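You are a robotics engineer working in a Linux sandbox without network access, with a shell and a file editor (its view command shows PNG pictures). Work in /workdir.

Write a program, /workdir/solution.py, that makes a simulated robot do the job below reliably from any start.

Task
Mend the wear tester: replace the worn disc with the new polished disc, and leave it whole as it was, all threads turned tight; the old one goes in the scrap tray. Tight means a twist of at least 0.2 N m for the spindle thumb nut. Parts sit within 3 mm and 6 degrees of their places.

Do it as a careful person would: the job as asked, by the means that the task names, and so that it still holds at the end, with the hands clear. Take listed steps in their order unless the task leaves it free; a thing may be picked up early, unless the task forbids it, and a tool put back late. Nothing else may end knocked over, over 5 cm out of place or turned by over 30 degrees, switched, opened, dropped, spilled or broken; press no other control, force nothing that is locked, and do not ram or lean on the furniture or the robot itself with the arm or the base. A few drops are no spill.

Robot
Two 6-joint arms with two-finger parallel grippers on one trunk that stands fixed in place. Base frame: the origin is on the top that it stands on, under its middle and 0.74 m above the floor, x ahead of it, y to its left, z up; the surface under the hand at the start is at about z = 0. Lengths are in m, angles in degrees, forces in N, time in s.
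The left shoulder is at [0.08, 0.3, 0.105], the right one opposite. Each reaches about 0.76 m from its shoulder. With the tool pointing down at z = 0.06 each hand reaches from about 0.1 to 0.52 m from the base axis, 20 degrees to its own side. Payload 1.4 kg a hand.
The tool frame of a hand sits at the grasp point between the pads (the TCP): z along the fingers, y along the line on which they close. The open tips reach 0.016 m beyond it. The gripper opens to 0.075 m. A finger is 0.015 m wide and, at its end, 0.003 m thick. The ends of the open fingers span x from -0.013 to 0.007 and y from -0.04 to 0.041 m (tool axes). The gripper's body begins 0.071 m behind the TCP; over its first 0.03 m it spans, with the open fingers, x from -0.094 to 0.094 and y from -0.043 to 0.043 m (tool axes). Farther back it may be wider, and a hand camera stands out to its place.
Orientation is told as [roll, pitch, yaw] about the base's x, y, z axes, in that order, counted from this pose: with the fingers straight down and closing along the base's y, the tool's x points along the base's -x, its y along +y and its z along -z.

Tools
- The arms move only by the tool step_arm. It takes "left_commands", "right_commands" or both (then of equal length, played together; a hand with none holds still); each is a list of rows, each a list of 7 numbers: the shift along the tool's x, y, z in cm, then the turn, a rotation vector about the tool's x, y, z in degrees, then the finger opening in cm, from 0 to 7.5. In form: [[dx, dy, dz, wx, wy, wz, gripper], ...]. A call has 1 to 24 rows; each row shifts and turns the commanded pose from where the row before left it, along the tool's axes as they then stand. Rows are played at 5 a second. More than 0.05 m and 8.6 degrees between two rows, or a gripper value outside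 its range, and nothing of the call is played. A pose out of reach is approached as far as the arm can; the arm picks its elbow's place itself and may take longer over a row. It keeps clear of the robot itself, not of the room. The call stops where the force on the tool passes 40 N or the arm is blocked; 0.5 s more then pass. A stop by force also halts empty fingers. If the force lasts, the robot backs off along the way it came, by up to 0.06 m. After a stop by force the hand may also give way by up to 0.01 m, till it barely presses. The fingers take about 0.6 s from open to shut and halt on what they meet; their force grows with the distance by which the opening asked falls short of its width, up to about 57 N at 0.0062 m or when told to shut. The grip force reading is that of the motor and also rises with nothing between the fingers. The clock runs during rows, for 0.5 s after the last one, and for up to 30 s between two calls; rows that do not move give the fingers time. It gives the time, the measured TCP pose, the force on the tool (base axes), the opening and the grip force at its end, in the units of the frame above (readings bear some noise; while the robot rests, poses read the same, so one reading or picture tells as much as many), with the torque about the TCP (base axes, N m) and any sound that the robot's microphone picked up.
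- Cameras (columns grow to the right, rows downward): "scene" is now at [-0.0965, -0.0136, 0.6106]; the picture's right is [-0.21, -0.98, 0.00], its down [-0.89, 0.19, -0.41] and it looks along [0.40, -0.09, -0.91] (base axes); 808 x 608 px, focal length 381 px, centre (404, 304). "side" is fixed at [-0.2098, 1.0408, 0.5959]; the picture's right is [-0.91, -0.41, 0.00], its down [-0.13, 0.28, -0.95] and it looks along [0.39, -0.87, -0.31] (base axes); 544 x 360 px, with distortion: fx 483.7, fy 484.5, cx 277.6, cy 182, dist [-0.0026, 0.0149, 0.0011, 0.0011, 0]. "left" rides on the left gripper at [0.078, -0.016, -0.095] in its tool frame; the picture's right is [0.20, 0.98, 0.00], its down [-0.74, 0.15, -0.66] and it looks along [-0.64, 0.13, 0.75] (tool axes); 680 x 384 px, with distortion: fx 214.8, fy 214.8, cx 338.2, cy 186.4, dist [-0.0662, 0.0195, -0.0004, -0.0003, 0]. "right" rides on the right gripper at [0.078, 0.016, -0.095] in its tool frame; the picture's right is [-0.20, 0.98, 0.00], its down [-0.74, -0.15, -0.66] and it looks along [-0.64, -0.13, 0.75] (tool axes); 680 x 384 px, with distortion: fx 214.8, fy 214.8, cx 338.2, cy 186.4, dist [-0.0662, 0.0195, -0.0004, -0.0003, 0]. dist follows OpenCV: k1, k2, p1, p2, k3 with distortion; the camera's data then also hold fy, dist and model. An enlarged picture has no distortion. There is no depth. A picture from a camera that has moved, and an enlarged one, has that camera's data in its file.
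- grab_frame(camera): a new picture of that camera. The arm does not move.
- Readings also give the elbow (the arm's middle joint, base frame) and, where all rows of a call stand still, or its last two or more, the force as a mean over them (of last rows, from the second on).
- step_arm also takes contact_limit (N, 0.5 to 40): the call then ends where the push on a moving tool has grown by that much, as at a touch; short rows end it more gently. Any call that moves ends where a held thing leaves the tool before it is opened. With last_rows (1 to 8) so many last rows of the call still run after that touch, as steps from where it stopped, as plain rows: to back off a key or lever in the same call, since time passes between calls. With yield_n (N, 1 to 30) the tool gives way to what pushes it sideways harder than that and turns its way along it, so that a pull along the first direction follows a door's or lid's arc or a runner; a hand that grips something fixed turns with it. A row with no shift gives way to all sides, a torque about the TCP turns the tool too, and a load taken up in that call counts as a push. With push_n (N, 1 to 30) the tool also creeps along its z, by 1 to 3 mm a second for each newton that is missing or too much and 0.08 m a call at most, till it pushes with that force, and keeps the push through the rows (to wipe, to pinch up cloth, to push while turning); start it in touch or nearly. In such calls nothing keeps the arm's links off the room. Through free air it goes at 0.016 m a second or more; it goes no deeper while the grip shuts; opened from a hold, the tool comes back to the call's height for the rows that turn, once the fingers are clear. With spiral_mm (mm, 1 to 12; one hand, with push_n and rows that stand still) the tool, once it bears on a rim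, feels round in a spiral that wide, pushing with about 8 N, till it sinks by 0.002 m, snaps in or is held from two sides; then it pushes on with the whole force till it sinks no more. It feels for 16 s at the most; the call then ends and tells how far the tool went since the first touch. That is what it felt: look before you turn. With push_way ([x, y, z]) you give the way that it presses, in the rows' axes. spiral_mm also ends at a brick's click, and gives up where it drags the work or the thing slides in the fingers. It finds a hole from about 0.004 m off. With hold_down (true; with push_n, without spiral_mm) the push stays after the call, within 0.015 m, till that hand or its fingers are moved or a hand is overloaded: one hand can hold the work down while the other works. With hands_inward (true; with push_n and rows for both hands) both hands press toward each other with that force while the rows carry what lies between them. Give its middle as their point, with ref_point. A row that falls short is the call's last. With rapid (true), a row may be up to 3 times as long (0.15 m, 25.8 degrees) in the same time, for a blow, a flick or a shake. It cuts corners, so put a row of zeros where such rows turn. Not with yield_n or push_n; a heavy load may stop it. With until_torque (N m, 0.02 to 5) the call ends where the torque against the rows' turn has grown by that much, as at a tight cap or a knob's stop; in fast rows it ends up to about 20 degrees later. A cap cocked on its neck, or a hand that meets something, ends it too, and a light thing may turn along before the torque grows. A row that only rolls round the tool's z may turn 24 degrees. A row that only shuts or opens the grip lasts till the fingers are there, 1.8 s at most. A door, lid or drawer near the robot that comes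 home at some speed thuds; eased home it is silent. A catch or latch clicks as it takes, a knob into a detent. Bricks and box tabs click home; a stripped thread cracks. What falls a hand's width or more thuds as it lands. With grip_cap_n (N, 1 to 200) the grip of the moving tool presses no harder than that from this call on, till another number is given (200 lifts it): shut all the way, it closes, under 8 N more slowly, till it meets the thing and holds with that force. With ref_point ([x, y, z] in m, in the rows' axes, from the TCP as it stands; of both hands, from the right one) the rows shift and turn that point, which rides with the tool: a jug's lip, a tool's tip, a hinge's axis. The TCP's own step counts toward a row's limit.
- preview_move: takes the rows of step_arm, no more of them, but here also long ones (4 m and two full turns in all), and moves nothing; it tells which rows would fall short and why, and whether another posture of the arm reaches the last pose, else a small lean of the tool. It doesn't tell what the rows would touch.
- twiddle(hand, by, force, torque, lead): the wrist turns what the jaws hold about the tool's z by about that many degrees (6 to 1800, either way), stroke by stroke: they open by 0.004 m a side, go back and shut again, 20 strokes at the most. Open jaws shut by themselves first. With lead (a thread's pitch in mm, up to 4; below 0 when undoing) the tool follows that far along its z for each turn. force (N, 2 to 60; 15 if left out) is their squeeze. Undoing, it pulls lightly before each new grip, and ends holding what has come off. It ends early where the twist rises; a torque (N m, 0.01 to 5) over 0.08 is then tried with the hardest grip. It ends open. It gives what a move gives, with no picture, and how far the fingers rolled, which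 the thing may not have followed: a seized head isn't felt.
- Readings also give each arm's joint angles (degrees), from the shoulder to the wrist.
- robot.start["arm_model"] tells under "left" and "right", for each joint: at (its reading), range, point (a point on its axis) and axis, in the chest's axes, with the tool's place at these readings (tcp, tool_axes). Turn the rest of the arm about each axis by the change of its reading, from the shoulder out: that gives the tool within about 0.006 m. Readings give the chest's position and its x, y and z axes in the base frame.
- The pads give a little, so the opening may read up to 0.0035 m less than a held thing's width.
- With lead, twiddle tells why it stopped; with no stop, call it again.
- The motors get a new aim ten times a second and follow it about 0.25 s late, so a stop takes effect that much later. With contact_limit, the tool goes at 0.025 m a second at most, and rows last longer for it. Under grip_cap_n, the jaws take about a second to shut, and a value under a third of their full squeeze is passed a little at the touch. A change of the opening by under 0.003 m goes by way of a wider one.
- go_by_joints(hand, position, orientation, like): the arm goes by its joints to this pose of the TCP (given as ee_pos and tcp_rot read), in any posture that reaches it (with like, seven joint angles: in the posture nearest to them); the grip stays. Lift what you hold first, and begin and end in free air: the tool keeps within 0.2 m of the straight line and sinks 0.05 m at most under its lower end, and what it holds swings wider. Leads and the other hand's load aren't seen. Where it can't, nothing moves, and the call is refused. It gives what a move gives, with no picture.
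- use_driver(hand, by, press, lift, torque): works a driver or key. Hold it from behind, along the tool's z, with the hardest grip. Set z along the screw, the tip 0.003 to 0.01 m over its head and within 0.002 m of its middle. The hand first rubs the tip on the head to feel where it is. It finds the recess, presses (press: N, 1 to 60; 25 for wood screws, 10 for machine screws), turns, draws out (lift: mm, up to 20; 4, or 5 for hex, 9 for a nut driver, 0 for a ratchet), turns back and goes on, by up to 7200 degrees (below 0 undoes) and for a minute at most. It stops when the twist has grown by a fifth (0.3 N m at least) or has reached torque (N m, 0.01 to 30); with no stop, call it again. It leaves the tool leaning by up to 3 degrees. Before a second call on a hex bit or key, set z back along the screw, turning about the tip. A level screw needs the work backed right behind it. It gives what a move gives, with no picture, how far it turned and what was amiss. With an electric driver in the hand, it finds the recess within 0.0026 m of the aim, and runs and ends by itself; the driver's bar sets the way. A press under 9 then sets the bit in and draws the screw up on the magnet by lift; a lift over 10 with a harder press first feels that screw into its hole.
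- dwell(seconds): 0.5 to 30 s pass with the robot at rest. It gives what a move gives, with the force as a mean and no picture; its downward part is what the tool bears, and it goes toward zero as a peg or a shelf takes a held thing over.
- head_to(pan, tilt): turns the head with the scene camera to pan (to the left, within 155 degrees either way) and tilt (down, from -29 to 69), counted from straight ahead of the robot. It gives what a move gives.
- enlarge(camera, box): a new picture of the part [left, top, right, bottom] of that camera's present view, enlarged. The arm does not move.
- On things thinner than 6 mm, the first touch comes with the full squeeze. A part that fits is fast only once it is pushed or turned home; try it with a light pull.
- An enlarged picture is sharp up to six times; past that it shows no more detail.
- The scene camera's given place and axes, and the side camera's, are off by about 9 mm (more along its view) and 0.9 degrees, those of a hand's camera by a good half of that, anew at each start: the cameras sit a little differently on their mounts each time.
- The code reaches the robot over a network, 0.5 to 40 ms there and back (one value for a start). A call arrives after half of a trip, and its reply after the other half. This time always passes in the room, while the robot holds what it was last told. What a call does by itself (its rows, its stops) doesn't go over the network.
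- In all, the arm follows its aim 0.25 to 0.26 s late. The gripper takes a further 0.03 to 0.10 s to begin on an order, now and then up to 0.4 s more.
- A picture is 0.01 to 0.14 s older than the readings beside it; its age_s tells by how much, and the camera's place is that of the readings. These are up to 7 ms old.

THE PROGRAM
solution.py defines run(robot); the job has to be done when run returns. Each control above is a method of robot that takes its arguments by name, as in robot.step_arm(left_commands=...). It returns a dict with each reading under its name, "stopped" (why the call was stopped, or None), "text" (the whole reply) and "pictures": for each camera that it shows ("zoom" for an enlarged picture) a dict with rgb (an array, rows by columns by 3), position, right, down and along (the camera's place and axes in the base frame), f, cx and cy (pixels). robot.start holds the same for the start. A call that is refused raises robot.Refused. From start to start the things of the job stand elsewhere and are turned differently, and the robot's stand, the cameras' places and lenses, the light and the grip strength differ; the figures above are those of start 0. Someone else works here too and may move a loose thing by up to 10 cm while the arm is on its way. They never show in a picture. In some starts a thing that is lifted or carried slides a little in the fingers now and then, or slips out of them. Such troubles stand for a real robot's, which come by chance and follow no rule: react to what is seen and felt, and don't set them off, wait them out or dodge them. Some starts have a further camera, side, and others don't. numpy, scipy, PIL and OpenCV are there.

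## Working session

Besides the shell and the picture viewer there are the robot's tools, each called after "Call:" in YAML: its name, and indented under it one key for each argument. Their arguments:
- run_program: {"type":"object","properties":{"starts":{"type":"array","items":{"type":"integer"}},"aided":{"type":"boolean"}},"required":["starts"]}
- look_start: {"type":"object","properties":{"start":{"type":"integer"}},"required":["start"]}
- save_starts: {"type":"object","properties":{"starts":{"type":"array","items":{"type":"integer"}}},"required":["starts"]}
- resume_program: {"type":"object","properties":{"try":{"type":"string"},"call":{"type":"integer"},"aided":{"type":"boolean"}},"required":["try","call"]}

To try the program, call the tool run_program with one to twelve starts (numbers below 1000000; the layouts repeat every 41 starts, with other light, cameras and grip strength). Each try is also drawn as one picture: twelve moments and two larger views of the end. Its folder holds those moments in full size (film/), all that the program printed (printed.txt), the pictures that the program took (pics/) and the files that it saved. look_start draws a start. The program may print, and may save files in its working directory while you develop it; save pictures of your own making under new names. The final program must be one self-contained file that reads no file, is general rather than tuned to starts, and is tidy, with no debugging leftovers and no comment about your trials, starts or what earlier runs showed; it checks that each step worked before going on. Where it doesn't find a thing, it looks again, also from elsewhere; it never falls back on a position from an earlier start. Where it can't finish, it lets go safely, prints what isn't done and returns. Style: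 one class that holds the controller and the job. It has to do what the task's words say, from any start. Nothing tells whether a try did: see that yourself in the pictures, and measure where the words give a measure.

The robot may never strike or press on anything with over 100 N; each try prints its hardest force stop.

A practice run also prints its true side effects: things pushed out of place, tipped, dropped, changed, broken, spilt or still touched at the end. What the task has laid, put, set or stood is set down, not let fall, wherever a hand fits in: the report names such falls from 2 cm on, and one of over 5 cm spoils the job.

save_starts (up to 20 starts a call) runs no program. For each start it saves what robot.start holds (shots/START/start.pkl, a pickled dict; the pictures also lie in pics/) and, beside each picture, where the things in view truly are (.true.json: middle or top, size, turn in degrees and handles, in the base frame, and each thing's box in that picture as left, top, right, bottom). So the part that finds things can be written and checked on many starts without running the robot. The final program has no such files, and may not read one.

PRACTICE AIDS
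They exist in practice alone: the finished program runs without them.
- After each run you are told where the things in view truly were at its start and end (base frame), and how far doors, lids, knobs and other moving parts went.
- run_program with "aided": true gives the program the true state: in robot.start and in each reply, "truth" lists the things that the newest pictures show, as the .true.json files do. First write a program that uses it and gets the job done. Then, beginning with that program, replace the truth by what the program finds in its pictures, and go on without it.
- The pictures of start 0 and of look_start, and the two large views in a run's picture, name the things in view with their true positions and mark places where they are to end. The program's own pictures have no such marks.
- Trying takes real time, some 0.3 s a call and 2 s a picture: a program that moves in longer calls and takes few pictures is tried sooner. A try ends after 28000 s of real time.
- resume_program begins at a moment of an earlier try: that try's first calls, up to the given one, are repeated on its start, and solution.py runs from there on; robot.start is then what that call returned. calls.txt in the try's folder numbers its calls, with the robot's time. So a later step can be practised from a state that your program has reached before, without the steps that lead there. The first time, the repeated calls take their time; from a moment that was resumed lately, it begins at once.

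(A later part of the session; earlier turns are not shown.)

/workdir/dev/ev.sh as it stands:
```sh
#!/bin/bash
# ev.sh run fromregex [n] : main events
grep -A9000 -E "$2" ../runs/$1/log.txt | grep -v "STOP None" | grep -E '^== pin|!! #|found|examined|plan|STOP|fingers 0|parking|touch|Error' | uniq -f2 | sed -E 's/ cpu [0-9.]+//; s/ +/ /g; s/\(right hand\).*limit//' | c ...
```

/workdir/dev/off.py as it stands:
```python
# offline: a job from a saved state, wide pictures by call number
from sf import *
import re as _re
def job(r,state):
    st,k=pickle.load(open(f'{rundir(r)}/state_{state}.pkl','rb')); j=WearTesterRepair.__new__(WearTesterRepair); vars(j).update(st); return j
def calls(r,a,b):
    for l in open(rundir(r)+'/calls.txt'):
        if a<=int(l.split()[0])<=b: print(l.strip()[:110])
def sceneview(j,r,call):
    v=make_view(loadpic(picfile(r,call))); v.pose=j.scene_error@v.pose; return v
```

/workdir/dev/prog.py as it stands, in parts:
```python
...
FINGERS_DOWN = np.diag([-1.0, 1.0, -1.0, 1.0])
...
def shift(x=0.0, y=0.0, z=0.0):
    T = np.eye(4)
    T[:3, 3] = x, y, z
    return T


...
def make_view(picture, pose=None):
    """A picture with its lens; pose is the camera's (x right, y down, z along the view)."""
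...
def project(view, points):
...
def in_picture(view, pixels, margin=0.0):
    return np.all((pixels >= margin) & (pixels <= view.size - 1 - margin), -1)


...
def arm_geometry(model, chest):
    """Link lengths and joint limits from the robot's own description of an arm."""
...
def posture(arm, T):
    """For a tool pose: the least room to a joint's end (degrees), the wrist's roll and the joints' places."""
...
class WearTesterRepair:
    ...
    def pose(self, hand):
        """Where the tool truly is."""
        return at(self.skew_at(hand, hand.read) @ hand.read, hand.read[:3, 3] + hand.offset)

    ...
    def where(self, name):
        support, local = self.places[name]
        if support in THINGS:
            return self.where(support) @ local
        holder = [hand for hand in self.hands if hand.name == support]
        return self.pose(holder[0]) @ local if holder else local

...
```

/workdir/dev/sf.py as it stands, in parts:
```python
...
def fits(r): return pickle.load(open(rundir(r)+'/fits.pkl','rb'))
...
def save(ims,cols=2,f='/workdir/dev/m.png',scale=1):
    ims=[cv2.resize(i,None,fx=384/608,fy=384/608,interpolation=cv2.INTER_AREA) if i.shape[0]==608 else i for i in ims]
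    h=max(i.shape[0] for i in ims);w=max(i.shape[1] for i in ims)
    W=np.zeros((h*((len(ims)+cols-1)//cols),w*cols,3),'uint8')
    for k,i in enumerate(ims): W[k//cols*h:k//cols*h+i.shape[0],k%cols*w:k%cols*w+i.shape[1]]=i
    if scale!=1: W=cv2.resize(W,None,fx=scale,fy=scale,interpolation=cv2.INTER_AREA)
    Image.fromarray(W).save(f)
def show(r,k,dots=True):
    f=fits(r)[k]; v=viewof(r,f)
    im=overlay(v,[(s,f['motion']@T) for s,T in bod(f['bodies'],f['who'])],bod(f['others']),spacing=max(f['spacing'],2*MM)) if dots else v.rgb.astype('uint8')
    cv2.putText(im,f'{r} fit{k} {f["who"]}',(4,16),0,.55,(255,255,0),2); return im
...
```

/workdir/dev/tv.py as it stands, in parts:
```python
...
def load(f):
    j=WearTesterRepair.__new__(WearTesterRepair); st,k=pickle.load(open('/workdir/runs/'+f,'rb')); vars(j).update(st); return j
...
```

View /workdir/dev/m.png

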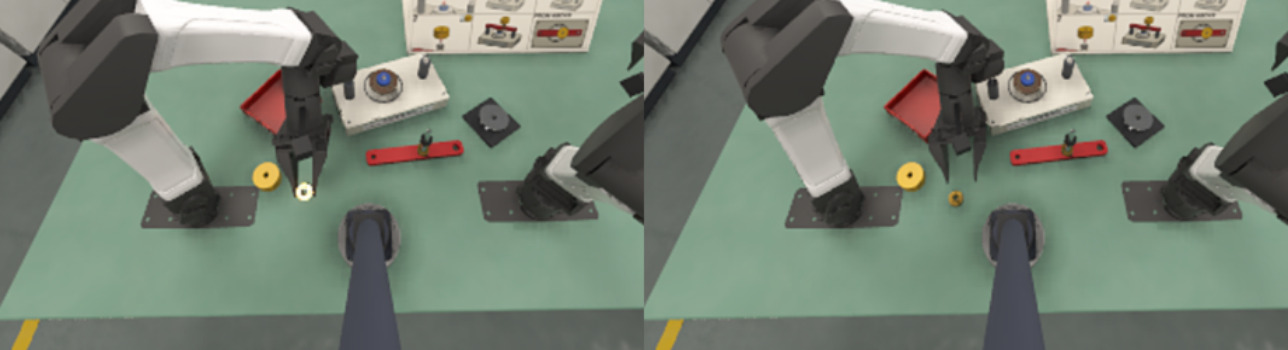

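```bash
cd /workdir/dev; cat > t53.py <<'E'
from off import *
import pickle,glob
ims=[]
for n in range(40):
    try: s=pickle.load(open(f'/workdir/shots/{n}/start.pkl','rb'))
    except Exception: continue
    if 'side' not in s['pictures']: continue
    v=make_view(s['pictures']['side']); m=s['arm_model']['left']; ch=np.array(s['chest position'])
    arm=arm_geometry(m,ch)
    R=shift(*s['left_ee_pos']); R[:3,:3]=Rotation.from_euler('xyz',s['left_tcp_rot'],degrees=True).as_matrix(); R=R@FINGERS_DOWN
    J=posture(arm,R).joints; w=J[3]
    px=project(v,w)
    if not in_picture(v,px,40): continue
    k=5; img=cv2.resize(v.rgb.astype(np.uint8),None,fx=k,fy=k,interpolation=cv2.INTER_CUBIC)
    img=(255*(img/255.)**0.55).astype(np.uint8)
    for p in [J[2]]+[w+(x,0,0) for x in (-.04,0,.04,.08)]+[w+(0,0,-.04),R[:3,3]]:
        cv2.circle(img,tuple(((project(v,p)+.5)*k).round().astype(int)),3,(255,0,0),-1)
    c=(px*k).astype(int); y0=max(c[1]-260,0); x0=max(c[0]-200,0); crop=np.zeros((660,400,3),np.uint8); z=img[y0:y0+660,x0:x0+400]; crop[:z.shape[0],:z.shape[1]]=z; ims.append(crop); print(n,v.pose[:3,3].round(2))
    if len(ims)==3: break
cv2.imwrite('m.png',np.hstack(ims)[...,::-1])
E
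rm -f m.png; python3 t53.py
```

```text
0 [-0.21  1.04  0.6 ]
1 [-0.67  0.23  0.64]
2 [-0.46 -1.13  0.5 ]
```

View /workdir/dev/m.png

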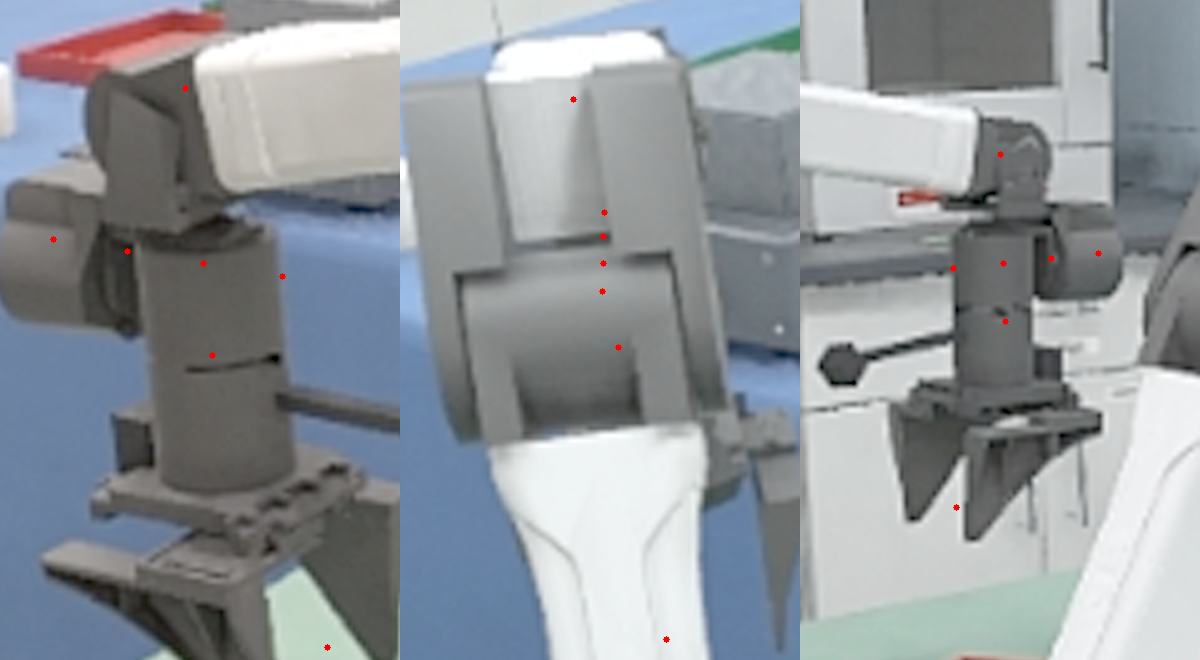

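```bash
cd /workdir/dev; grep -E "#(22[0-9]|23[0-2]) " ../runs/038_start32/log.txt | cut -c1-520; echo; grep -E "STOP stopped|STOP None .*reach" ../runs/038_start7/log.txt | cut -c1-380 | tail -8; grep -B3 -m1 "right arm was stopped" ../runs/038_start7/log.txt | cut -c1-200
```

```text
  #220 travel left [-54 453 124 -14  -1  -5] cpu 0.4 gaps [31. -8.] from [146.  -8.] to [31. 82.] n 16
  #221 fit221 look_at ['worn disc', 'TABLE'] d[4.4 -9.7 3.5|0.6 -0.1 0.2] share 0.91 n 506 merit 0.56 ev 213
  #222 descend z 87.5 calls 1 miss[-0.8 -0.5 -4.4|0.7 0.1 0.2] trim[0.9 -0.6 3.6|-0.2 -0.3 0.0] F[1.6, -1.3, 1.4]
  #223 fit222 look_at ['worn disc', 'TABLE'] d[0.3 -0.9 -0.3|-0.4 -0.1 -0.2] share 0.88 n 520 merit 0.56 ev 226
  #226 descend z 74.0 calls 3 miss[0.0 0.5 -3.5|0.1 -0.0 -0.3] trim[0.2 -0.9 2.8|-0.1 -0.3 0.4] F[1.8, -1.1, 0.6]
  #227 fingers 0 gap 57.2 force 55.6 F[2.5, -2.9, 2.0]
  #228 step_arm {} STOP stopped in row 8 (left hand): the force on the tool passed its limit at 40 N (the readings are from after the stop); the commanded pose is now the measured one {'left hand out of reach, approached as far as the arm can': 'row 7 (row 7: joint 4 at its end (1 is at the shoulder); short by 0.004 m and 0.0 degrees)', 'stops so far': '1, the hardest at 40 N'} F[-1.0, 1.0, 0.7] M[-0.86, -0.66, -0.04] gap 0.0571
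!! #228 the left arm was stopped on its way
  #229 step_arm {} STOP None {'stops so far': '1, the hardest at 40 N'} F[0.1, -0.3, -2.8] M[0.01, 0.02, -0.04] gap 0.0571
== worn disc -> tray #229 t=371.4
  #230 step_arm {} STOP None {'stops so far': '1, the hardest at 40 N'} F[0.7, -0.8, -0.1] M[0.04, 0.04, -0.02] gap 0.0571
  #230 travel left [-65 239  75 -10   2   9] cpu 0.2 gaps [36. 43.] from [31. 98.] to [37. 43.] n 15
  #231 fit223 look_at ['tray', 'TABLE'] d[-3.1 -3.6 0.9|-0.8 1.3 -1.3] share 0.78 n 189 merit 0.41 ev 58
  #232 fit224 look_at_load ['worn disc'] d[-0.3 -0.0 -1.0|0.4 7.5 -0.1] share 0.91 n 217 merit 0.43 ev 63

  #729 step_arm {} STOP None {'right hand out of reach, approached as far as the arm can': 'row 1 (row 1: joint 4 at its end (1 is at the shoulder); short by 0.005 m and 0.0 degrees)'} F[0.6, 0.1, 1.5] M[0.0, 0.02, -0.02] gap 0.0748
  #731 step_arm {} STOP None {'right hand out of reach, approached as far as the arm can': 'row 2 (row 2: joint 4 at its end (1 is at the shoulder); short by 0.008 m and 0.0 degrees)'} F[-0.1, -1.7, -0.9] M[0.01, 0.03, 0.01] gap 0.0748
  #732 step_arm {} STOP None {'right hand out of reach, approached as far as the arm can': 'row 1 (row 1: joint 4 at its end (1 is at the shoulder); short by 0.009 m and 0.0 degrees)'} F[0.5, 0.5, -0.4] M[0.04, -0.01, 0.06] gap 0.0748
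  #734 step_arm {} STOP None {'right hand out of reach, approached as far as the arm can': 'row 2 (row 2: joint 4 at its end (1 is at the shoulder); short by 0.008 m and 0.0 degrees)'} F[0.0, 0.4, -0.4] M[0.04, 0.03, 0.01] gap 0.0748
  #735 step_arm {} STOP None {'right hand out of reach, approached as far as the arm can': 'row 1 (row 1: joint 4 at its end (1 is at the shoulder); short by 0.017 m and 0.0 degrees)'} F[-0.3, -2.7, -0.9] M[0.01, -0.02, 0.02] gap 0.0748
  #737 step_arm {} STOP None {'right hand out of reach, approached as far as the arm can': 'row 2 (row 2: joint 4 at its end (1 is at the shoulder); short by 0.009 m and 0.0 degrees)'} F[2.4, 7.6, 1.2] M[-0.08, 0.06, 0.01] gap 0.0748
  #742 step_arm {} STOP None {'right hand out of reach, approached as far as the arm can': 'row 5 (row 5: joint 4 at its end (1 is at the shoulder); short by 0.005 m and 1.0 degrees)'} F[-3.1, -5.4, -0.3] M[0.08, -0.09, 0.0] gap 0.0748
  #725 descend z 31.1 calls 1 miss[0.7 1.2 -2.8|-0.1 0.2 0.2] trim[0.4 2.0 -0.2|-0.2 -0.1 -0.5] F[-2.1, -3.9, -1.8]
  #726 fit1821 look_at ['worn disc', 'TABLE'] d[-8.3 -2.1 2.3|2.0 -1.8 -0.1] share 0.73 n 32 merit 0.19 ev 4
  #729 step_arm {} STOP None {'right hand out of reach, approached as far as the arm can': 'row 1 (row 1: joint 4 at its end (1 is at the shoulder); short by 0.005 m and 0.0 degrees)'} F[0.6, 0.1, 1.5
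!! #729 the right arm was stopped on its way
```

```bash
cd /workdir/dev; grep -A400 "TEST DROP ('worn" ../runs/038_start21/log.txt | grep -vE "way gaps|travel|identify [0-9]+ guesses" | awk '{k=$1} k!=p||/examin|found/{print} {p=k}' | cut -c1-170 | head -70
```

```text
!! TEST DROP ('worn disc', 'tray') #197
  #199 fingers 56 gap 56.3 force 0.0 F[-0.2, 0.4, -0.1]
== worn disc -> tray #200 t=340.6
  #205 fit55 look_at ['tester', 'TABLE'] d[0.1 -1.0 1.1|0.2 -0.0 0.4] share 0.87 n 495 merit 0.58 ev 227
  #206 fit56 identify ['worn disc'] d[1.2 -0.2 -2.8|-0.6 1.4 0.0] share 0.35 n 83 merit 0.13 ev -14 tilt 2 z 55
  #210 fit58 look_at ['tray', 'TABLE'] d[-0.6 -0.1 -2.4|2.2 -1.5 0.5] share 0.76 n 266 merit 0.44 ev 92
  #211 fit60 identify ['worn disc'] d[7.4 -36.4 0.9|-0.0 -0.2 -0.0] share 0.13 n 32 merit 0.06 ev -34 tilt 0 z 29
  #213 fit67 identify ['worn disc'] d[-10.6 -5.2 0.0|0.9 1.7 1.4] share 0.62 n 160 merit 0.28 ev 28 tilt 88 z 58
  #214 fit70 identify ['worn disc'] d[-21.5 -25.6 -1.1|-40.7 15.7 -9.5] share 0.35 n 50 merit 0.14 ev -6 tilt 68 z -10
  #215 fit85 identify ['worn disc'] d[5.4 -11.1 0.2|0.2 -0.1 13.6] share 0.28 n 63 merit 0.13 ev -14 tilt 90 z 0
  #216 fit95 identify ['worn disc'] d[10.8 13.2 0.6|1.3 -3.5 21.6] share 0.41 n 46 merit 0.19 ev 3 tilt 86 z 0
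  #216 examine worn disc table mid [ 0.282 -0.129  0.087] tilt 90 yaw -119 | truth [0.291, -0.079, 0.055] tilt 15 yaw -110.0
  #220 fit101 look_at ['tester', 'TABLE'] d[0.4 0.8 -0.2|-0.1 0.0 -0.1] share 0.90 n 513 merit 0.65 ev 270
  #221 fit103 identify ['worn disc'] d[-4.0 -7.0 4.5|-1.4 2.5 0.1] share 0.60 n 153 merit 0.31 ev 35 tilt 3 z 86
  #221 examined None
  #225 fit120 identify ['worn disc'] d[-10.5 -5.3 -0.1|1.0 1.8 1.4] share 0.60 n 156 merit 0.28 ev 27 tilt 88 z 58
  #226 fit129 identify ['worn disc'] d[9.1 -9.8 0.3|1.8 -0.4 -10.3] share 0.19 n 31 merit 0.11 ev -13 tilt 88 z 0
  #227 fit133 identify ['worn disc'] d[7.3 -4.8 -0.1|-2.0 1.3 2.5] share 0.41 n 97 merit 0.20 ev 3 tilt 26 z -1
  #228 fit148 identify ['worn disc'] d[5.5 -9.3 0.6|0.0 3.0 -0.5] share 0.11 n 25 merit 0.04 ev -38 tilt 93 z 0
  #230 fit162 identify ['worn disc'] d[8.9 2.0 0.3|-2.6 -1.1 15.2] share 0.24 n 30 merit 0.14 ev -5 tilt 93 z 0
  #231 fit165 identify ['worn disc'] d[13.2 -1.0 -0.4|0.3 -1.6 0.1] share 0.57 n 78 merit 0.26 ev 14 tilt 2 z -1
  #232 fit186 identify ['worn disc'] d[-4.8 2.9 0.1|0.7 1.4 2.2] share 0.14 n 23 merit 0.06 ev -23 tilt 88 z 0
  #233 fit188 identify ['worn disc'] d[-2.0 -14.1 -0.5|0.9 0.6 -1.1] share 0.21 n 13 merit 0.06 ev -7 tilt 26 z -1
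  #237 fit198 identify ['worn disc'] d[-8.9 1.4 -0.2|0.5 7.0 0.5] share 0.59 n 148 merit 0.27 ev 22 tilt 7 z 54
  #238 fit213 identify ['worn disc'] d[9.1 1.0 0.4|1.6 0.1 3.9] share 0.21 n 40 merit 0.09 ev -18 tilt 88 z 0
  #239 fit216 identify ['worn disc'] d[-4.2 16.8 -1.2|-2.5 0.7 1.3] share 0.12 n 23 merit 0.05 ev -27 tilt 3 z -2
  #240 fit227 identify ['worn disc'] d[-4.4 9.7 -0.9|0.3 0.4 -0.1] share 0.12 n 23 merit 0.07 ev -23 tilt 0 z -1
  #242 fit239 identify ['worn disc'] d[7.8 4.9 7.3|-4.4 0.4 5.6] share 0.18 n 44 merit 0.09 ev -25 tilt 26 z 7
  #243 fit250 identify ['worn disc'] d[-1.3 7.4 -0.1|-12.4 2.2 15.2] share 0.13 n 29 merit 0.05 ev -34 tilt 31 z -3
  #246 fit266 identify ['worn disc'] d[-10.6 -5.2 -0.0|1.0 1.7 1.3] share 0.61 n 157 merit 0.28 ev 27 tilt 88 z 58
  #247 fit275 identify ['worn disc'] d[8.6 6.8 0.2|-0.1 0.0 -2.7] share 0.20 n 33 merit 0.08 ev -18 tilt 90 z 0
  #248 fit283 identify ['worn disc'] d[9.0 3.7 -0.1|-3.6 8.4 24.1] share 0.46 n 76 merit 0.21 ev 7 tilt 99 z -0
  #249 fit294 identify ['worn disc'] d[-18.4 -9.3 -0.3|-0.0 0.7 1.0] share 0.12 n 23 merit 0.07 ev -25 tilt 91 z -0
  #251 fit309 identify ['worn disc'] d[6.0 2.6 0.3|-13.6 -6.7 -4.1] share 0.57 n 58 merit 0.26 ev 12 tilt 105 z 0
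  #252 fit316 identify ['worn disc'] d[10.6 -20.4 3.7|0.0 -0.6 1.7] share 0.45 n 107 merit 0.20 ev 3 tilt 89 z 4
  #255 fit324 identify ['worn disc'] d[-6.6 -11.3 -2.0|3.1 -1.4 -4.0] share 0.44 n 111 merit 0.21 ev 8 tilt 24 z 56
  #257 fit330 identify ['worn disc'] d[3.8 -17.3 -1.8|-8.3 -0.3 0.3] share 0.32 n 51 merit 0.22 ev 8 tilt 33 z -5
  #260 fit345 identify ['worn disc'] d[-11.1 -5.3 0.1|1.2 2.2 0.8] share 0.60 n 155 merit 0.28 ev 27 tilt 87 z 58
  #264 fit353 identify ['worn disc'] d[8.1 -3.1 0.4|-5.6 2.9 2.9] share 0.47 n 59 merit 0.22 ev 8 tilt 96 z 0
  #266 fit363 identify ['worn disc'] d[-6.9 7.9 0.4|1.6 -2.7 0.2] share 0.30 n 47 merit 0.09 ev -15 tilt 87 z 0
  #267 fit373 identify ['worn disc'] d[-9.9 4.4 0.3|-0.1 -0.2 -17.2] share 0.48 n 79 merit 0.32 ev 27 tilt 90 z 0
  #271 fit385 identify ['worn disc'] d[-10.8 -5.3 0.1|1.1 2.0 1.1] share 0.62 n 159 merit 0.29 ev 28 tilt 88 z 58
  #273 fit392 identify ['worn disc'] d[-1.3 -4.6 0.1|-7.4 8.4 12.2] share 0.28 n 50 merit 0.12 ev -12 tilt 101 z -0
  #276 fit403 identify ['worn disc'] d[-10.8 -5.3 -0.1|1.2 2.1 1.0] share 0.62 n 161 merit 0.29 ev 28 tilt 88 z 58
  #280 fit410 identify ['worn disc'] d[-10.8 -5.3 -0.1|1.2 2.1 1.0] share 0.61 n 157 merit 0.29 ev 28 tilt 88 z 58
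  #281 fit418 identify ['worn disc'] d[0.7 -0.6 0.1|1.4 -0.6 6.5] share 0.18 n 29 merit 0.08 ev -19 tilt 88 z -0
  #282 fit424 identify ['worn disc'] d[-3.3 17.9 -1.3|-11.9 -5.0 5.6] share 0.20 n 42 merit 0.10 ev -18 tilt 37 z -6
  #286 fit439 identify ['worn disc'] d[-9.3 -5.0 -0.5|0.2 0.3 2.7] share 0.60 n 155 merit 0.27 ev 23 tilt 90 z 57
  #287 fit446 identify ['worn disc'] d[1.3 -0.0 0.1|1.8 -2.1 9.9] share 0.36 n 59 merit 0.23 ev 10 tilt 87 z -0
  #288 fit455 identify ['worn disc'] d[-5.4 12.0 -0.9|14.6 10.6 10.5] share 0.24 n 39 merit 0.13 ev -9 tilt 41 z -7
  #289 fit470 identify ['worn disc'] d[9.3 2.1 0.2|-1.0 0.0 -2.4] share 0.20 n 32 merit 0.08 ev -17 tilt 91 z 0
  #291 fit474 identify ['worn disc'] d[-1.4 3.3 -0.3|13.9 1.5 -16.4] share 0.27 n 48 merit 0.11 ev -14 tilt 31 z -3
  #292 fit485 identify ['worn disc'] d[1.8 -7.4 2.3|2.4 -0.9 -3.2] share 0.23 n 57 merit 0.12 ev -18 tilt 24 z 3
  #293 fit505 identify ['worn disc'] d[-6.0 -0.5 0.3|0.4 0.7 0.5] share 0.13 n 30 merit 0.05 ev -34 tilt 89 z 0
  #294 fit506 identify ['worn disc'] d[-11.9 -12.7 0.6|0.8 -0.9 0.0] share 0.23 n 37 merit 0.04 ev -24 tilt 1 z 0
  #298 fit519 identify ['worn disc'] d[-0.9 -15.3 -0.7|3.7 -3.2 -4.9] share 0.53 n 124 merit 0.28 ev 24 tilt 22 z 45
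  #299 fit534 identify ['worn disc'] d[-11.7 -5.3 -0.1|0.1 1.8 -4.4] share 0.23 n 54 merit 0.12 ev -18 tilt 92 z -0
  #301 fit546 identify ['worn disc'] d[-10.4 5.1 0.7|0.3 -0.7 -10.6] share 0.12 n 16 merit 0.04 ev -20 tilt 89 z 1
  #301 found worn disc lost mid [ 0.296 -0.126  0.139] tilt 4 yaw -103 | truth [0.291, -0.079, 0.055] tilt 15 yaw -110.0
```

View /workdir/runs/038_start21/film.png

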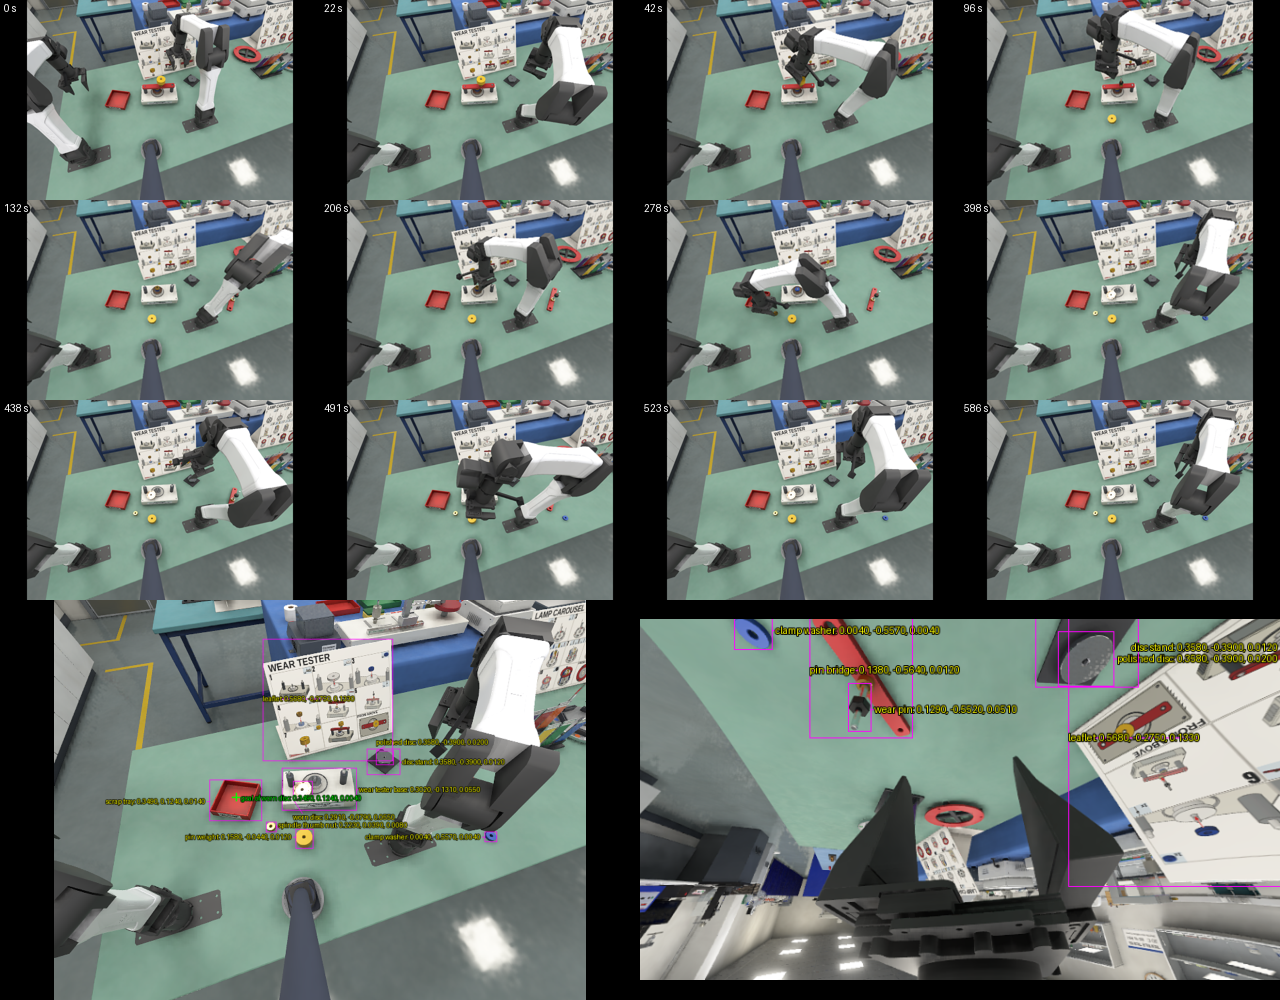

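```bash
cd /workdir/dev; cat sf.py | head -40; rm -f m.png; python3 sf.py 038_start21 55 67 101 103
```

```text
# show fits: sf.py run fitno... [-c cols] [-s scale]
import os,sys,pickle,json,glob
sys.path.insert(0,'/workdir/dev')
from prog import *
from PIL import Image
def loadpic(f):
    d=json.load(open(f[:-4]+'.json')); d['rgb']=np.array(Image.open(f).convert('RGB')); return d
def rundir(r): return f'/workdir/runs/{r}'
def fits(r): return pickle.load(open(rundir(r)+'/fits.pkl','rb'))
def bod(L,who=''): return [((TABLE[0] if n=='TABLE' else THINGS[n].solids) if isinstance(n,str) else finger_solids(n)+GRIPPER_BODY+(BACKDROP if who=='calibrate' else []),T) for n,T in L]
def picfile(r,call):
    calls=[int(l.split()[0]) for l in open(rundir(r)+'/calls.txt') if 'grab_frame' in l or 'enlarge' in l]
    files=sorted((f for f in glob.glob(rundir(r)+'/pics/*.png') if int(os.path.basename(f).split('_')[0])>0),key=lambda f:int(os.path.basename(f).split('_')[0]))
    return files[calls[len(calls)-len(files):].index(call)]
def viewof(r,f): return make_view(loadpic(picfile(r,f['pic'][0])),f['pose'])
def overlay(view,bodies,others=[],k=1,spacing=1.5*MM):
    im=cv2.resize(view.rgb.astype('uint8'),None,fx=k,fy=k,interpolation=cv2.INTER_CUBIC)
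    e=visible_edges(view,bodies,others,spacing)
    if len(e.pixels):
      o,s=match_edges(view,e,4)
      for p,oo,ss in zip(e.pixels,o,s):
        u=((p+.5)*k-.5).round().astype(int)
        cv2.circle(im,tuple(map(int,u)),1,(0,255,0) if ss>0 and abs(oo)<1.5 else (255,0,255),-1)
    return im
def save(ims,cols=2,f='/workdir/dev/m.png',scale=1):
    ims=[cv2.resize(i,None,fx=384/608,fy=384/608,interpolation=cv2.INTER_AREA) if i.shape[0]==608 else i for i in ims]
    h=max(i.shape[0] for i in ims);w=max(i.shape[1] for i in ims)
    W=np.zeros((h*((len(ims)+cols-1)//cols),w*cols,3),'uint8')
    for k,i in enumerate(ims): W[k//cols*h:k//cols*h+i.shape[0],k%cols*w:k%cols*w+i.shape[1]]=i
    if scale!=1: W=cv2.resize(W,None,fx=scale,fy=scale,interpolation=cv2.INTER_AREA)
    Image.fromarray(W).save(f)
def show(r,k,dots=True):
    f=fits(r)[k]; v=viewof(r,f)
    im=overlay(v,[(s,f['motion']@T) for s,T in bod(f['bodies'],f['who'])],bod(f['others']),spacing=max(f['spacing'],2*MM)) if dots else v.rgb.astype('uint8')
    cv2.putText(im,f'{r} fit{k} {f["who"]}',(4,16),0,.55,(255,255,0),2); return im
if __name__=='__main__':
    if os.path.exists('/workdir/dev/m.png'): os.remove('/workdir/dev/m.png')
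    a=sys.argv[1:]; cols,scale=3,.72
    if '-c' in a: i=a.index('-c'); cols=int(a[i+1]); del a[i:i+2]
    if '-s' in a: i=a.index('-s'); scale=float(a[i+1]); del a[i:i+2]
```

View /workdir/dev/m.png

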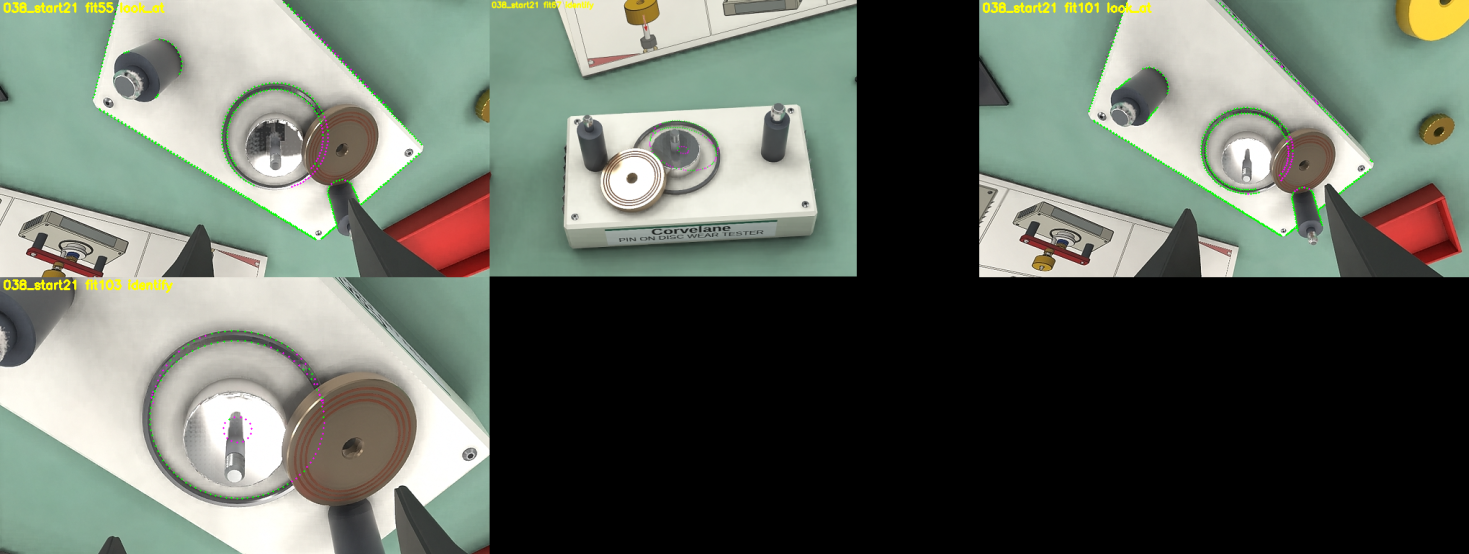

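```bash
cd /workdir/dev; grep -E "^  #(34[2-9]|35[0-5]|42[0-9]|43[0-3]) " ../runs/038_start7/log.txt | grep -v guesses | cut -c1-150 | uniq -w6; python3 - <<'E'
from off import *
j=job('038_start7',294)
for n in j.places: print(n,j.places[n][0],j.where(n)[:3,3].round(3))
E
```

```text
  #343 travel right [ 58 329 132  -3   0   0] cpu 0.1 gaps [34. 34.] from [129.  26.] to [ 34. 148.] n 22
  #344 fit1214 look_at ['tester', 'TABLE'] d[-0.7 -0.8 0.5|-0.1 0.2 -0.1] share 0.82 n 316 merit 0.50 ev 128
  #345 fit1219 identify ['worn disc'] d[-3.7 -18.9 4.2|6.4 -2.4 7.9] share 0.55 n 127 merit 0.32 ev 33 tilt 28 z 49
  #347 fit1231 identify ['worn disc'] d[11.6 -12.5 -0.5|10.8 -2.3 -2.4] share 0.72 n 98 merit 0.32 ev 23 tilt 36 z -5
  #348 fit1244 identify ['worn disc'] d[-5.6 15.3 -1.3|3.0 -2.1 0.0] share 0.91 n 51 merit 0.41 ev 20 tilt 4 z -3
  #349 fit1255 identify ['worn disc'] d[0.8 11.7 2.1|1.5 -2.7 -1.4] share 0.17 n 27 merit 0.05 ev -22 tilt 87 z 2
  #350 travel right [ 19 276  74   0   0   0] cpu 0.0 gaps [35. 36.] from [ 39. 145.] to [35. 36.] n 10
  #351 fit1264 identify ['worn disc'] d[-14.1 24.6 -2.4|12.0 -5.1 13.6] share 0.74 n 106 merit 0.37 ev 32 tilt 33 z -17
  #352 travel right [ 28 247  55 -35 -16 -22] cpu 0.1 gaps [13. 33.] from [43. 36.] to [13. 33.] n 10
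  #353 fit1272 look_at ['worn disc', 'TABLE'] d[21.9 -11.4 5.9|-1.0 -0.1 -0.0] share 0.93 n 87 merit 0.41 ev 28
  #354 descend z 35.6 calls 1 miss[1.7 2.2 1.8|0.4 -0.3 0.6] trim[-0.6 1.3 -2.3|-0.2 0.0 -0.3] F[-2.4, -0.3, -0.7]
  #355 fit1273 look_at ['worn disc', 'TABLE'] d[0.3 0.9 -0.0|-0.0 0.0 0.0] share 1.00 n 5 merit 0.06 ev 0
  #420 fit1665 identify ['worn disc'] d[-10.0 -7.7 -1.0|-8.6 2.9 -0.3] share 0.10 n 20 merit 0.05 ev -29 tilt 9 z -5
  #421 travel right [ 65 353 118  -3   0   0] cpu 0.1 gaps [25. 17.] from [77. -6.] to [ 25. 122.] n 12
  #422 fit1674 look_at ['tester', 'TABLE'] d[-0.9 0.6 0.7|-0.2 0.0 -0.2] share 0.90 n 335 merit 0.59 ev 157
  #423 fit1676 identify ['worn disc'] d[4.2 -1.2 -0.5|-1.3 4.2 0.2] share 0.70 n 172 merit 0.29 ev 27 tilt 4 z 42
  #424 travel right [ 64 347  96  -9  -1  -4] cpu 0.0 gaps [ 14. 130.] from [ 24. 127.] to [ 14. 133.] n 3
  #425 fit1687 look_at ['tester', 'TABLE'] d[-0.4 -0.5 -0.6|0.3 0.3 -0.1] share 0.97 n 312 merit 0.63 ev 152
  #426 fit1688 look_at ['worn disc', 'TABLE'] d[0.1 -0.5 1.5|-0.4 -0.4 0.0] share 0.71 n 176 merit 0.35 ev 45
  #427 descend z 78.0 calls 1 miss[-0.3 1.2 -1.2|-0.4 0.1 0.2] trim[-3.4 0.8 -2.4|0.1 -0.3 -0.2] F[0.0, 0.6, 0.9]
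  #428 fit1689 look_at ['tester', 'TABLE'] d[0.8 -1.6 -2.0|-0.5 -0.2 0.3] share 0.79 n 291 merit 0.48 ev 111
  #429 fit1690 look_at ['worn disc', 'TABLE'] d[0.1 0.0 1.6|-0.6 0.4 -0.0] share 0.73 n 179 merit 0.33 ev 38
  #432 descend z 62.3 calls 3 miss[-0.2 3.3 -10.5|0.8 0.4 0.4] trim[-3.0 6.9 -14.6|-0.6 0.9 0.2] F[-0.6, 0.8, 13.7]
  #433 fingers 0 gap 0.0 force 42.8 F[-0.5, 0.2, 6.8]
tester table [ 0.238 -0.031  0.   ]
stand table [ 0.225 -0.314  0.   ]
tray table [0.375 0.195 0.   ]
bridge table [ 0.083 -0.577  0.   ]
pin bridge [ 0.082 -0.562  0.   ]
weight table [ 0.3   -0.188  0.   ]
nut table [0.125 0.063 0.   ]
washer table [ 0.311 -0.087  0.   ]
worn disc lost [ 0.238 -0.031  0.094]
new disc stand [ 0.225 -0.314  0.016]
```

```bash
cd /workdir/dev; grep -E "^  #351 fit" ../runs/038_start7/log.txt | cut -c1-150; grep -E "^  #(29[3-9]|30[0-9]|31[0-2]) " ../runs/038_start7/log.txt | grep -v guesses | cut -c1-150 | uniq -w6; python3 - <<'E'
from off import *
F=fits('038_start7')
ks=[k for k,f in enumerate(F) if f['pic'][0]==351]
k=max(ks,key=lambda k:F[k]['share'])
a=[k for k,f in enumerate(F) if f['pic'][0] in (301,302,303,304,305,306,307,308) ][0:1]
save([show('038_start7',x) for x in (1219,k,1676,1690)+tuple(a)],cols=3,scale=.72)
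E
```

```text
  #351 fit1264 identify ['worn disc'] d[-14.1 24.6 -2.4|12.0 -5.1 13.6] share 0.74 n 106 merit 0.37 ev 32 tilt 33 z -17
  #351 fit1260 identify ['worn disc'] d[-9.6 26.0 -5.2|3.1 1.3 1.0] share 0.99 n 69 merit 0.47 ev 28 tilt 3 z -6
  #351 fit1261 identify ['worn disc'] d[-9.6 26.1 -5.2|3.1 1.3 0.9] share 0.99 n 69 merit 0.47 ev 28 tilt 3 z -6
  #293 fingers 56 gap 55.7 force 0.0 F[-1.6, 0.1, -0.3]
  #296 travel left [ 50 200 210 -20   0   0] cpu 0.1 gaps [45. 77.] from [ 30. 105.] to [143.  77.] n 24
  #298 travel right [ 57 323 158  -7   0   0] cpu 0.2 gaps [47. 27.] from [116.  20.] to [ 47. 134.] n 22
  #299 fit945 look_at ['tester', 'TABLE'] d[-0.6 1.8 -0.7|-0.1 0.1 -0.0] share 0.81 n 329 merit 0.52 ev 139
  #300 fit946 identify ['worn disc'] d[0.1 -0.2 -2.2|-0.8 0.8 -0.0] share 0.26 n 63 merit 0.10 ev -23 tilt 1 z 56
  #302 travel right [-50 200 210 -20   0   0] cpu 0.2 gaps [57.  9.] from [ 51. 128.] to [109.   9.] n 22
  #303 travel left [-18 332 102   0   0   0] cpu 0.1 gaps [51. 87.] from [144.  77.] to [ 51. 120.] n 18
  #304 fit948 look_at ['tray', 'TABLE'] d[-6.4 -2.3 3.1|2.8 -0.2 0.3] share 0.74 n 252 merit 0.42 ev 82
  #305 fit950 identify ['worn disc'] d[29.1 23.9 0.7|-0.0 -0.1 -0.0] share 0.15 n 39 merit 0.06 ev -35 tilt 0 z 29
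  #307 fit953 identify ['worn disc'] d[-16.1 -4.8 -1.0|-1.9 -4.4 5.6] share 0.57 n 151 merit 0.29 ev 28 tilt 27 z 64
  #308 fit969 identify ['worn disc'] d[-14.2 -13.8 -0.7|10.9 -4.6 7.6] share 0.23 n 42 merit 0.08 ev -19 tilt 78 z 3
  #309 fit976 identify ['worn disc'] d[-1.9 25.2 -0.7|6.8 -0.5 0.7] share 0.56 n 99 merit 0.26 ev 15 tilt 18 z 2
  #310 fit987 identify ['worn disc'] d[3.0 -4.8 0.5|-1.3 5.9 13.5] share 0.52 n 41 merit 0.23 ev 7 tilt 96 z 0
  #311 travel left [ 50 200 210 -20   0   0] cpu 0.1 gaps [80. 77.] from [ 59. 132.] to [156.  77.] n 18
  #312 travel right [-45 200 210 -20   0  90] cpu 1.0 gaps [110. -17.] from [110.  11.] to [139.  22.] n 17
```

View /workdir/dev/m.png

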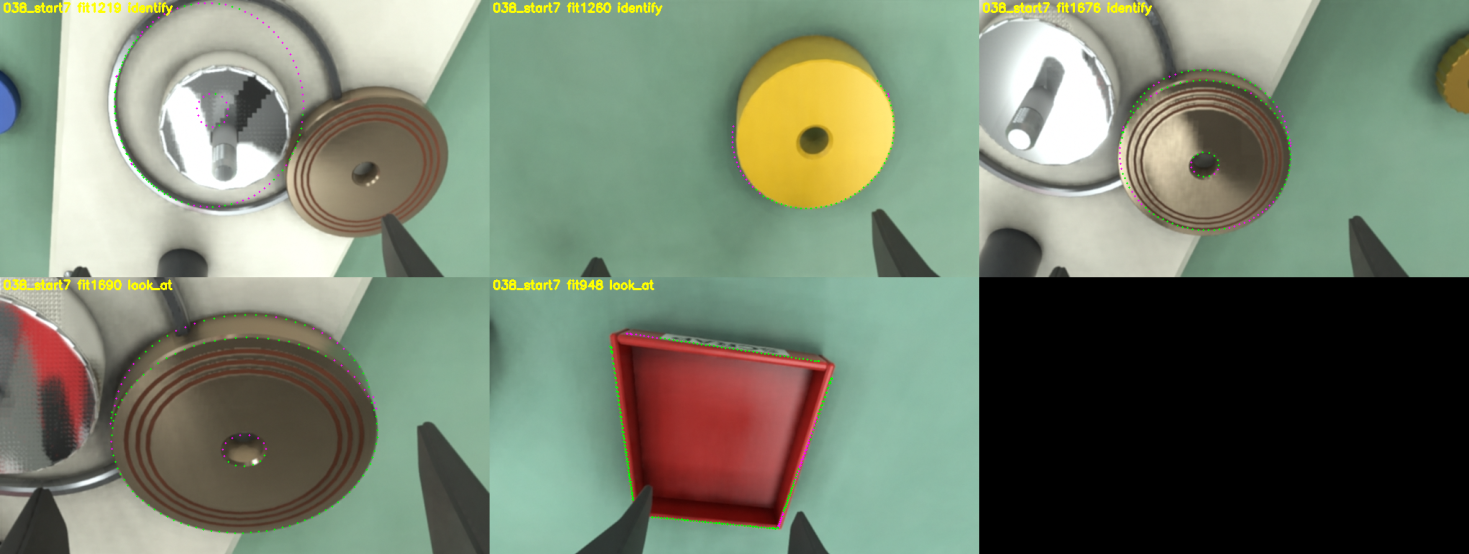

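```bash
cd /workdir/dev; W=175 ./ev.sh 038_start17 "TEST DROP .'washer" 200 | grep -vE "fingers 0|touch" | head -56
```

```text
!! #303 the washer slipped out of the fingers
 #315 examined mid [0.184 0. 0.014] tilt 90 yaw 19 sh 0.66 sc 3.4 | truth [0.189, 0.011, 0.014] tilt 90 yaw -160.0
 #327 examined mid [0.186 0.004 0.014] tilt 90 yaw -160 sh 0.86 sc 7.7 | truth [0.189, 0.011, 0.014] tilt 90 yaw -160.0
 #327 found washer table mid [0.186 0.004 0.014] tilt 90 yaw -160 | truth [0.189, 0.011, 0.014] tilt 90 yaw -160.0
 plan merit 6.4 right [ 68 330 21 7 -6 42] w 28 down 40->0
 parking [ 80 381 16 -40 0 0] 40->0
 #355 examined mid [0.124 0.076 0.004] tilt 0 yaw 1 sh 0.77 sc 7.6 | truth [0.128, 0.084, 0.004] tilt 0 yaw -129.0
 plan merit -1.6 left [-74 233 17 0 0 0] w 28 down 0->0
 parking [-68 260 17 1 0 -7] 0->0
 plan merit -1.6 left [-68 261 17 0 0 -7] w 28 down 0->0
 parking [-68 259 17 0 0 -7] 0->0
 plan merit -1.6 left [-69 261 17 0 0 -6] w 28 down 0->0
 parking [-68 261 17 0 0 -7] 0->0
 plan merit -1.6 left [-69 261 17 0 0 -6] w 28 down 0->0
 parking [-68 260 17 1 0 -7] 0->0
 plan merit -1.6 left [-69 260 17 0 0 -6] w 28 down 0->0
 parking [-68 259 18 0 0 -7] 0->0
 plan merit -1.6 left [-68 260 17 0 0 -7] w 28 down 0->0
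 parking [-68 260 18 0 0 -7] 0->0
 plan merit -1.6 left [-68 261 17 0 0 -7] w 28 down 0->0
 parking [-68 259 17 0 0 -7] 0->0
!! #476 the washer cannot be taken in the right way
 plan merit -1.6 left [-69 260 17 0 0 -6] w 28 down 0->0
 parking [-68 260 17 1 0 -7] 0->0
 plan merit -1.6 left [-69 261 17 0 0 -7] w 28 down 0->0
 parking [-68 260 18 0 0 -7] 0->0
 plan merit -1.6 left [-69 260 17 0 0 -6] w 28 down 0->0
 parking [-68 259 17 0 0 -7] 0->0
 plan merit -1.6 left [-68 262 17 0 0 -7] w 28 down 0->0
 parking [-68 260 18 0 0 -7] 0->0
 plan merit -1.6 left [-68 260 17 0 0 -6] w 28 down 0->0
 parking [-68 259 16 0 0 -7] 0->0
 plan merit -1.6 left [-68 261 17 0 0 -7] w 28 down 0->0
 parking [-68 260 16 1 0 -7] 0->0
 plan merit -1.6 left [-69 261 17 0 0 -7] w 28 down 0->0
 parking [-68 260 16 0 0 -7] 0->0
 plan merit -1.6 left [-68 261 17 0 0 -7] w 28 down 0->0
 parking [-68 261 16 0 0 -7] 0->0
!! #615 the washer cannot be taken in the right way
 plan merit 8.4 left [-68 259 17 0 1 -7] w 28 down 0->0
 parking [-68 260 16 -1 0 -6] 0->0
 plan merit 8.4 left [-68 258 17 0 2 -7] w 28 down 0->0
 parking [-68 260 16 -2 0 -6] 0->0
 #655 examined None
!! #655 the washer is not where it was
 #671 examined mid [0.158 0.06 0.008] tilt 17 yaw 90 sh 0.64 sc 0.8 | truth [0.157, 0.071, 0.004] tilt 0 yaw -120.0
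 #685 examined mid [0.152 0.062 0.004] tilt 0 yaw 0 sh 0.74 sc 7.7 | truth [0.157, 0.071, 0.004] tilt 0 yaw -120.0
 #685 found washer table mid [0.152 0.062 0.004] tilt 0 yaw 0 | truth [0.157, 0.071, 0.004] tilt 0 yaw -120.0
 plan merit 10.5 right [ 76 374 17 0 0 4] w 28 down 0->0
 plan merit 10.6 right [-25 280 20 0 0 10] w 27 down 0->0
 plan merit 10.2 right [-95 271 17 0 0 -1] w 28 down 0->0
 plan merit 10.4 right [ 0 274 20 -25 4 9] w 48 down 0->0
!! #832 the weight slipped out of the fingers
 #841 examined mid [ 0.226 -0.293 0.016] tilt 0 yaw 180 sh 0.93 sc 25.9 | truth [0.235, -0.279, 0.018] tilt 0 yaw -159.0
 #841 found weight table mid [ 0.226 -0.293 0.016] tilt 0 yaw 180 | truth [0.235, -0.279, 0.018] tilt 0 yaw -159.0
 plan merit 9.7 right [ 1 164 24 -9 23 67] w 48 down 0->0
```

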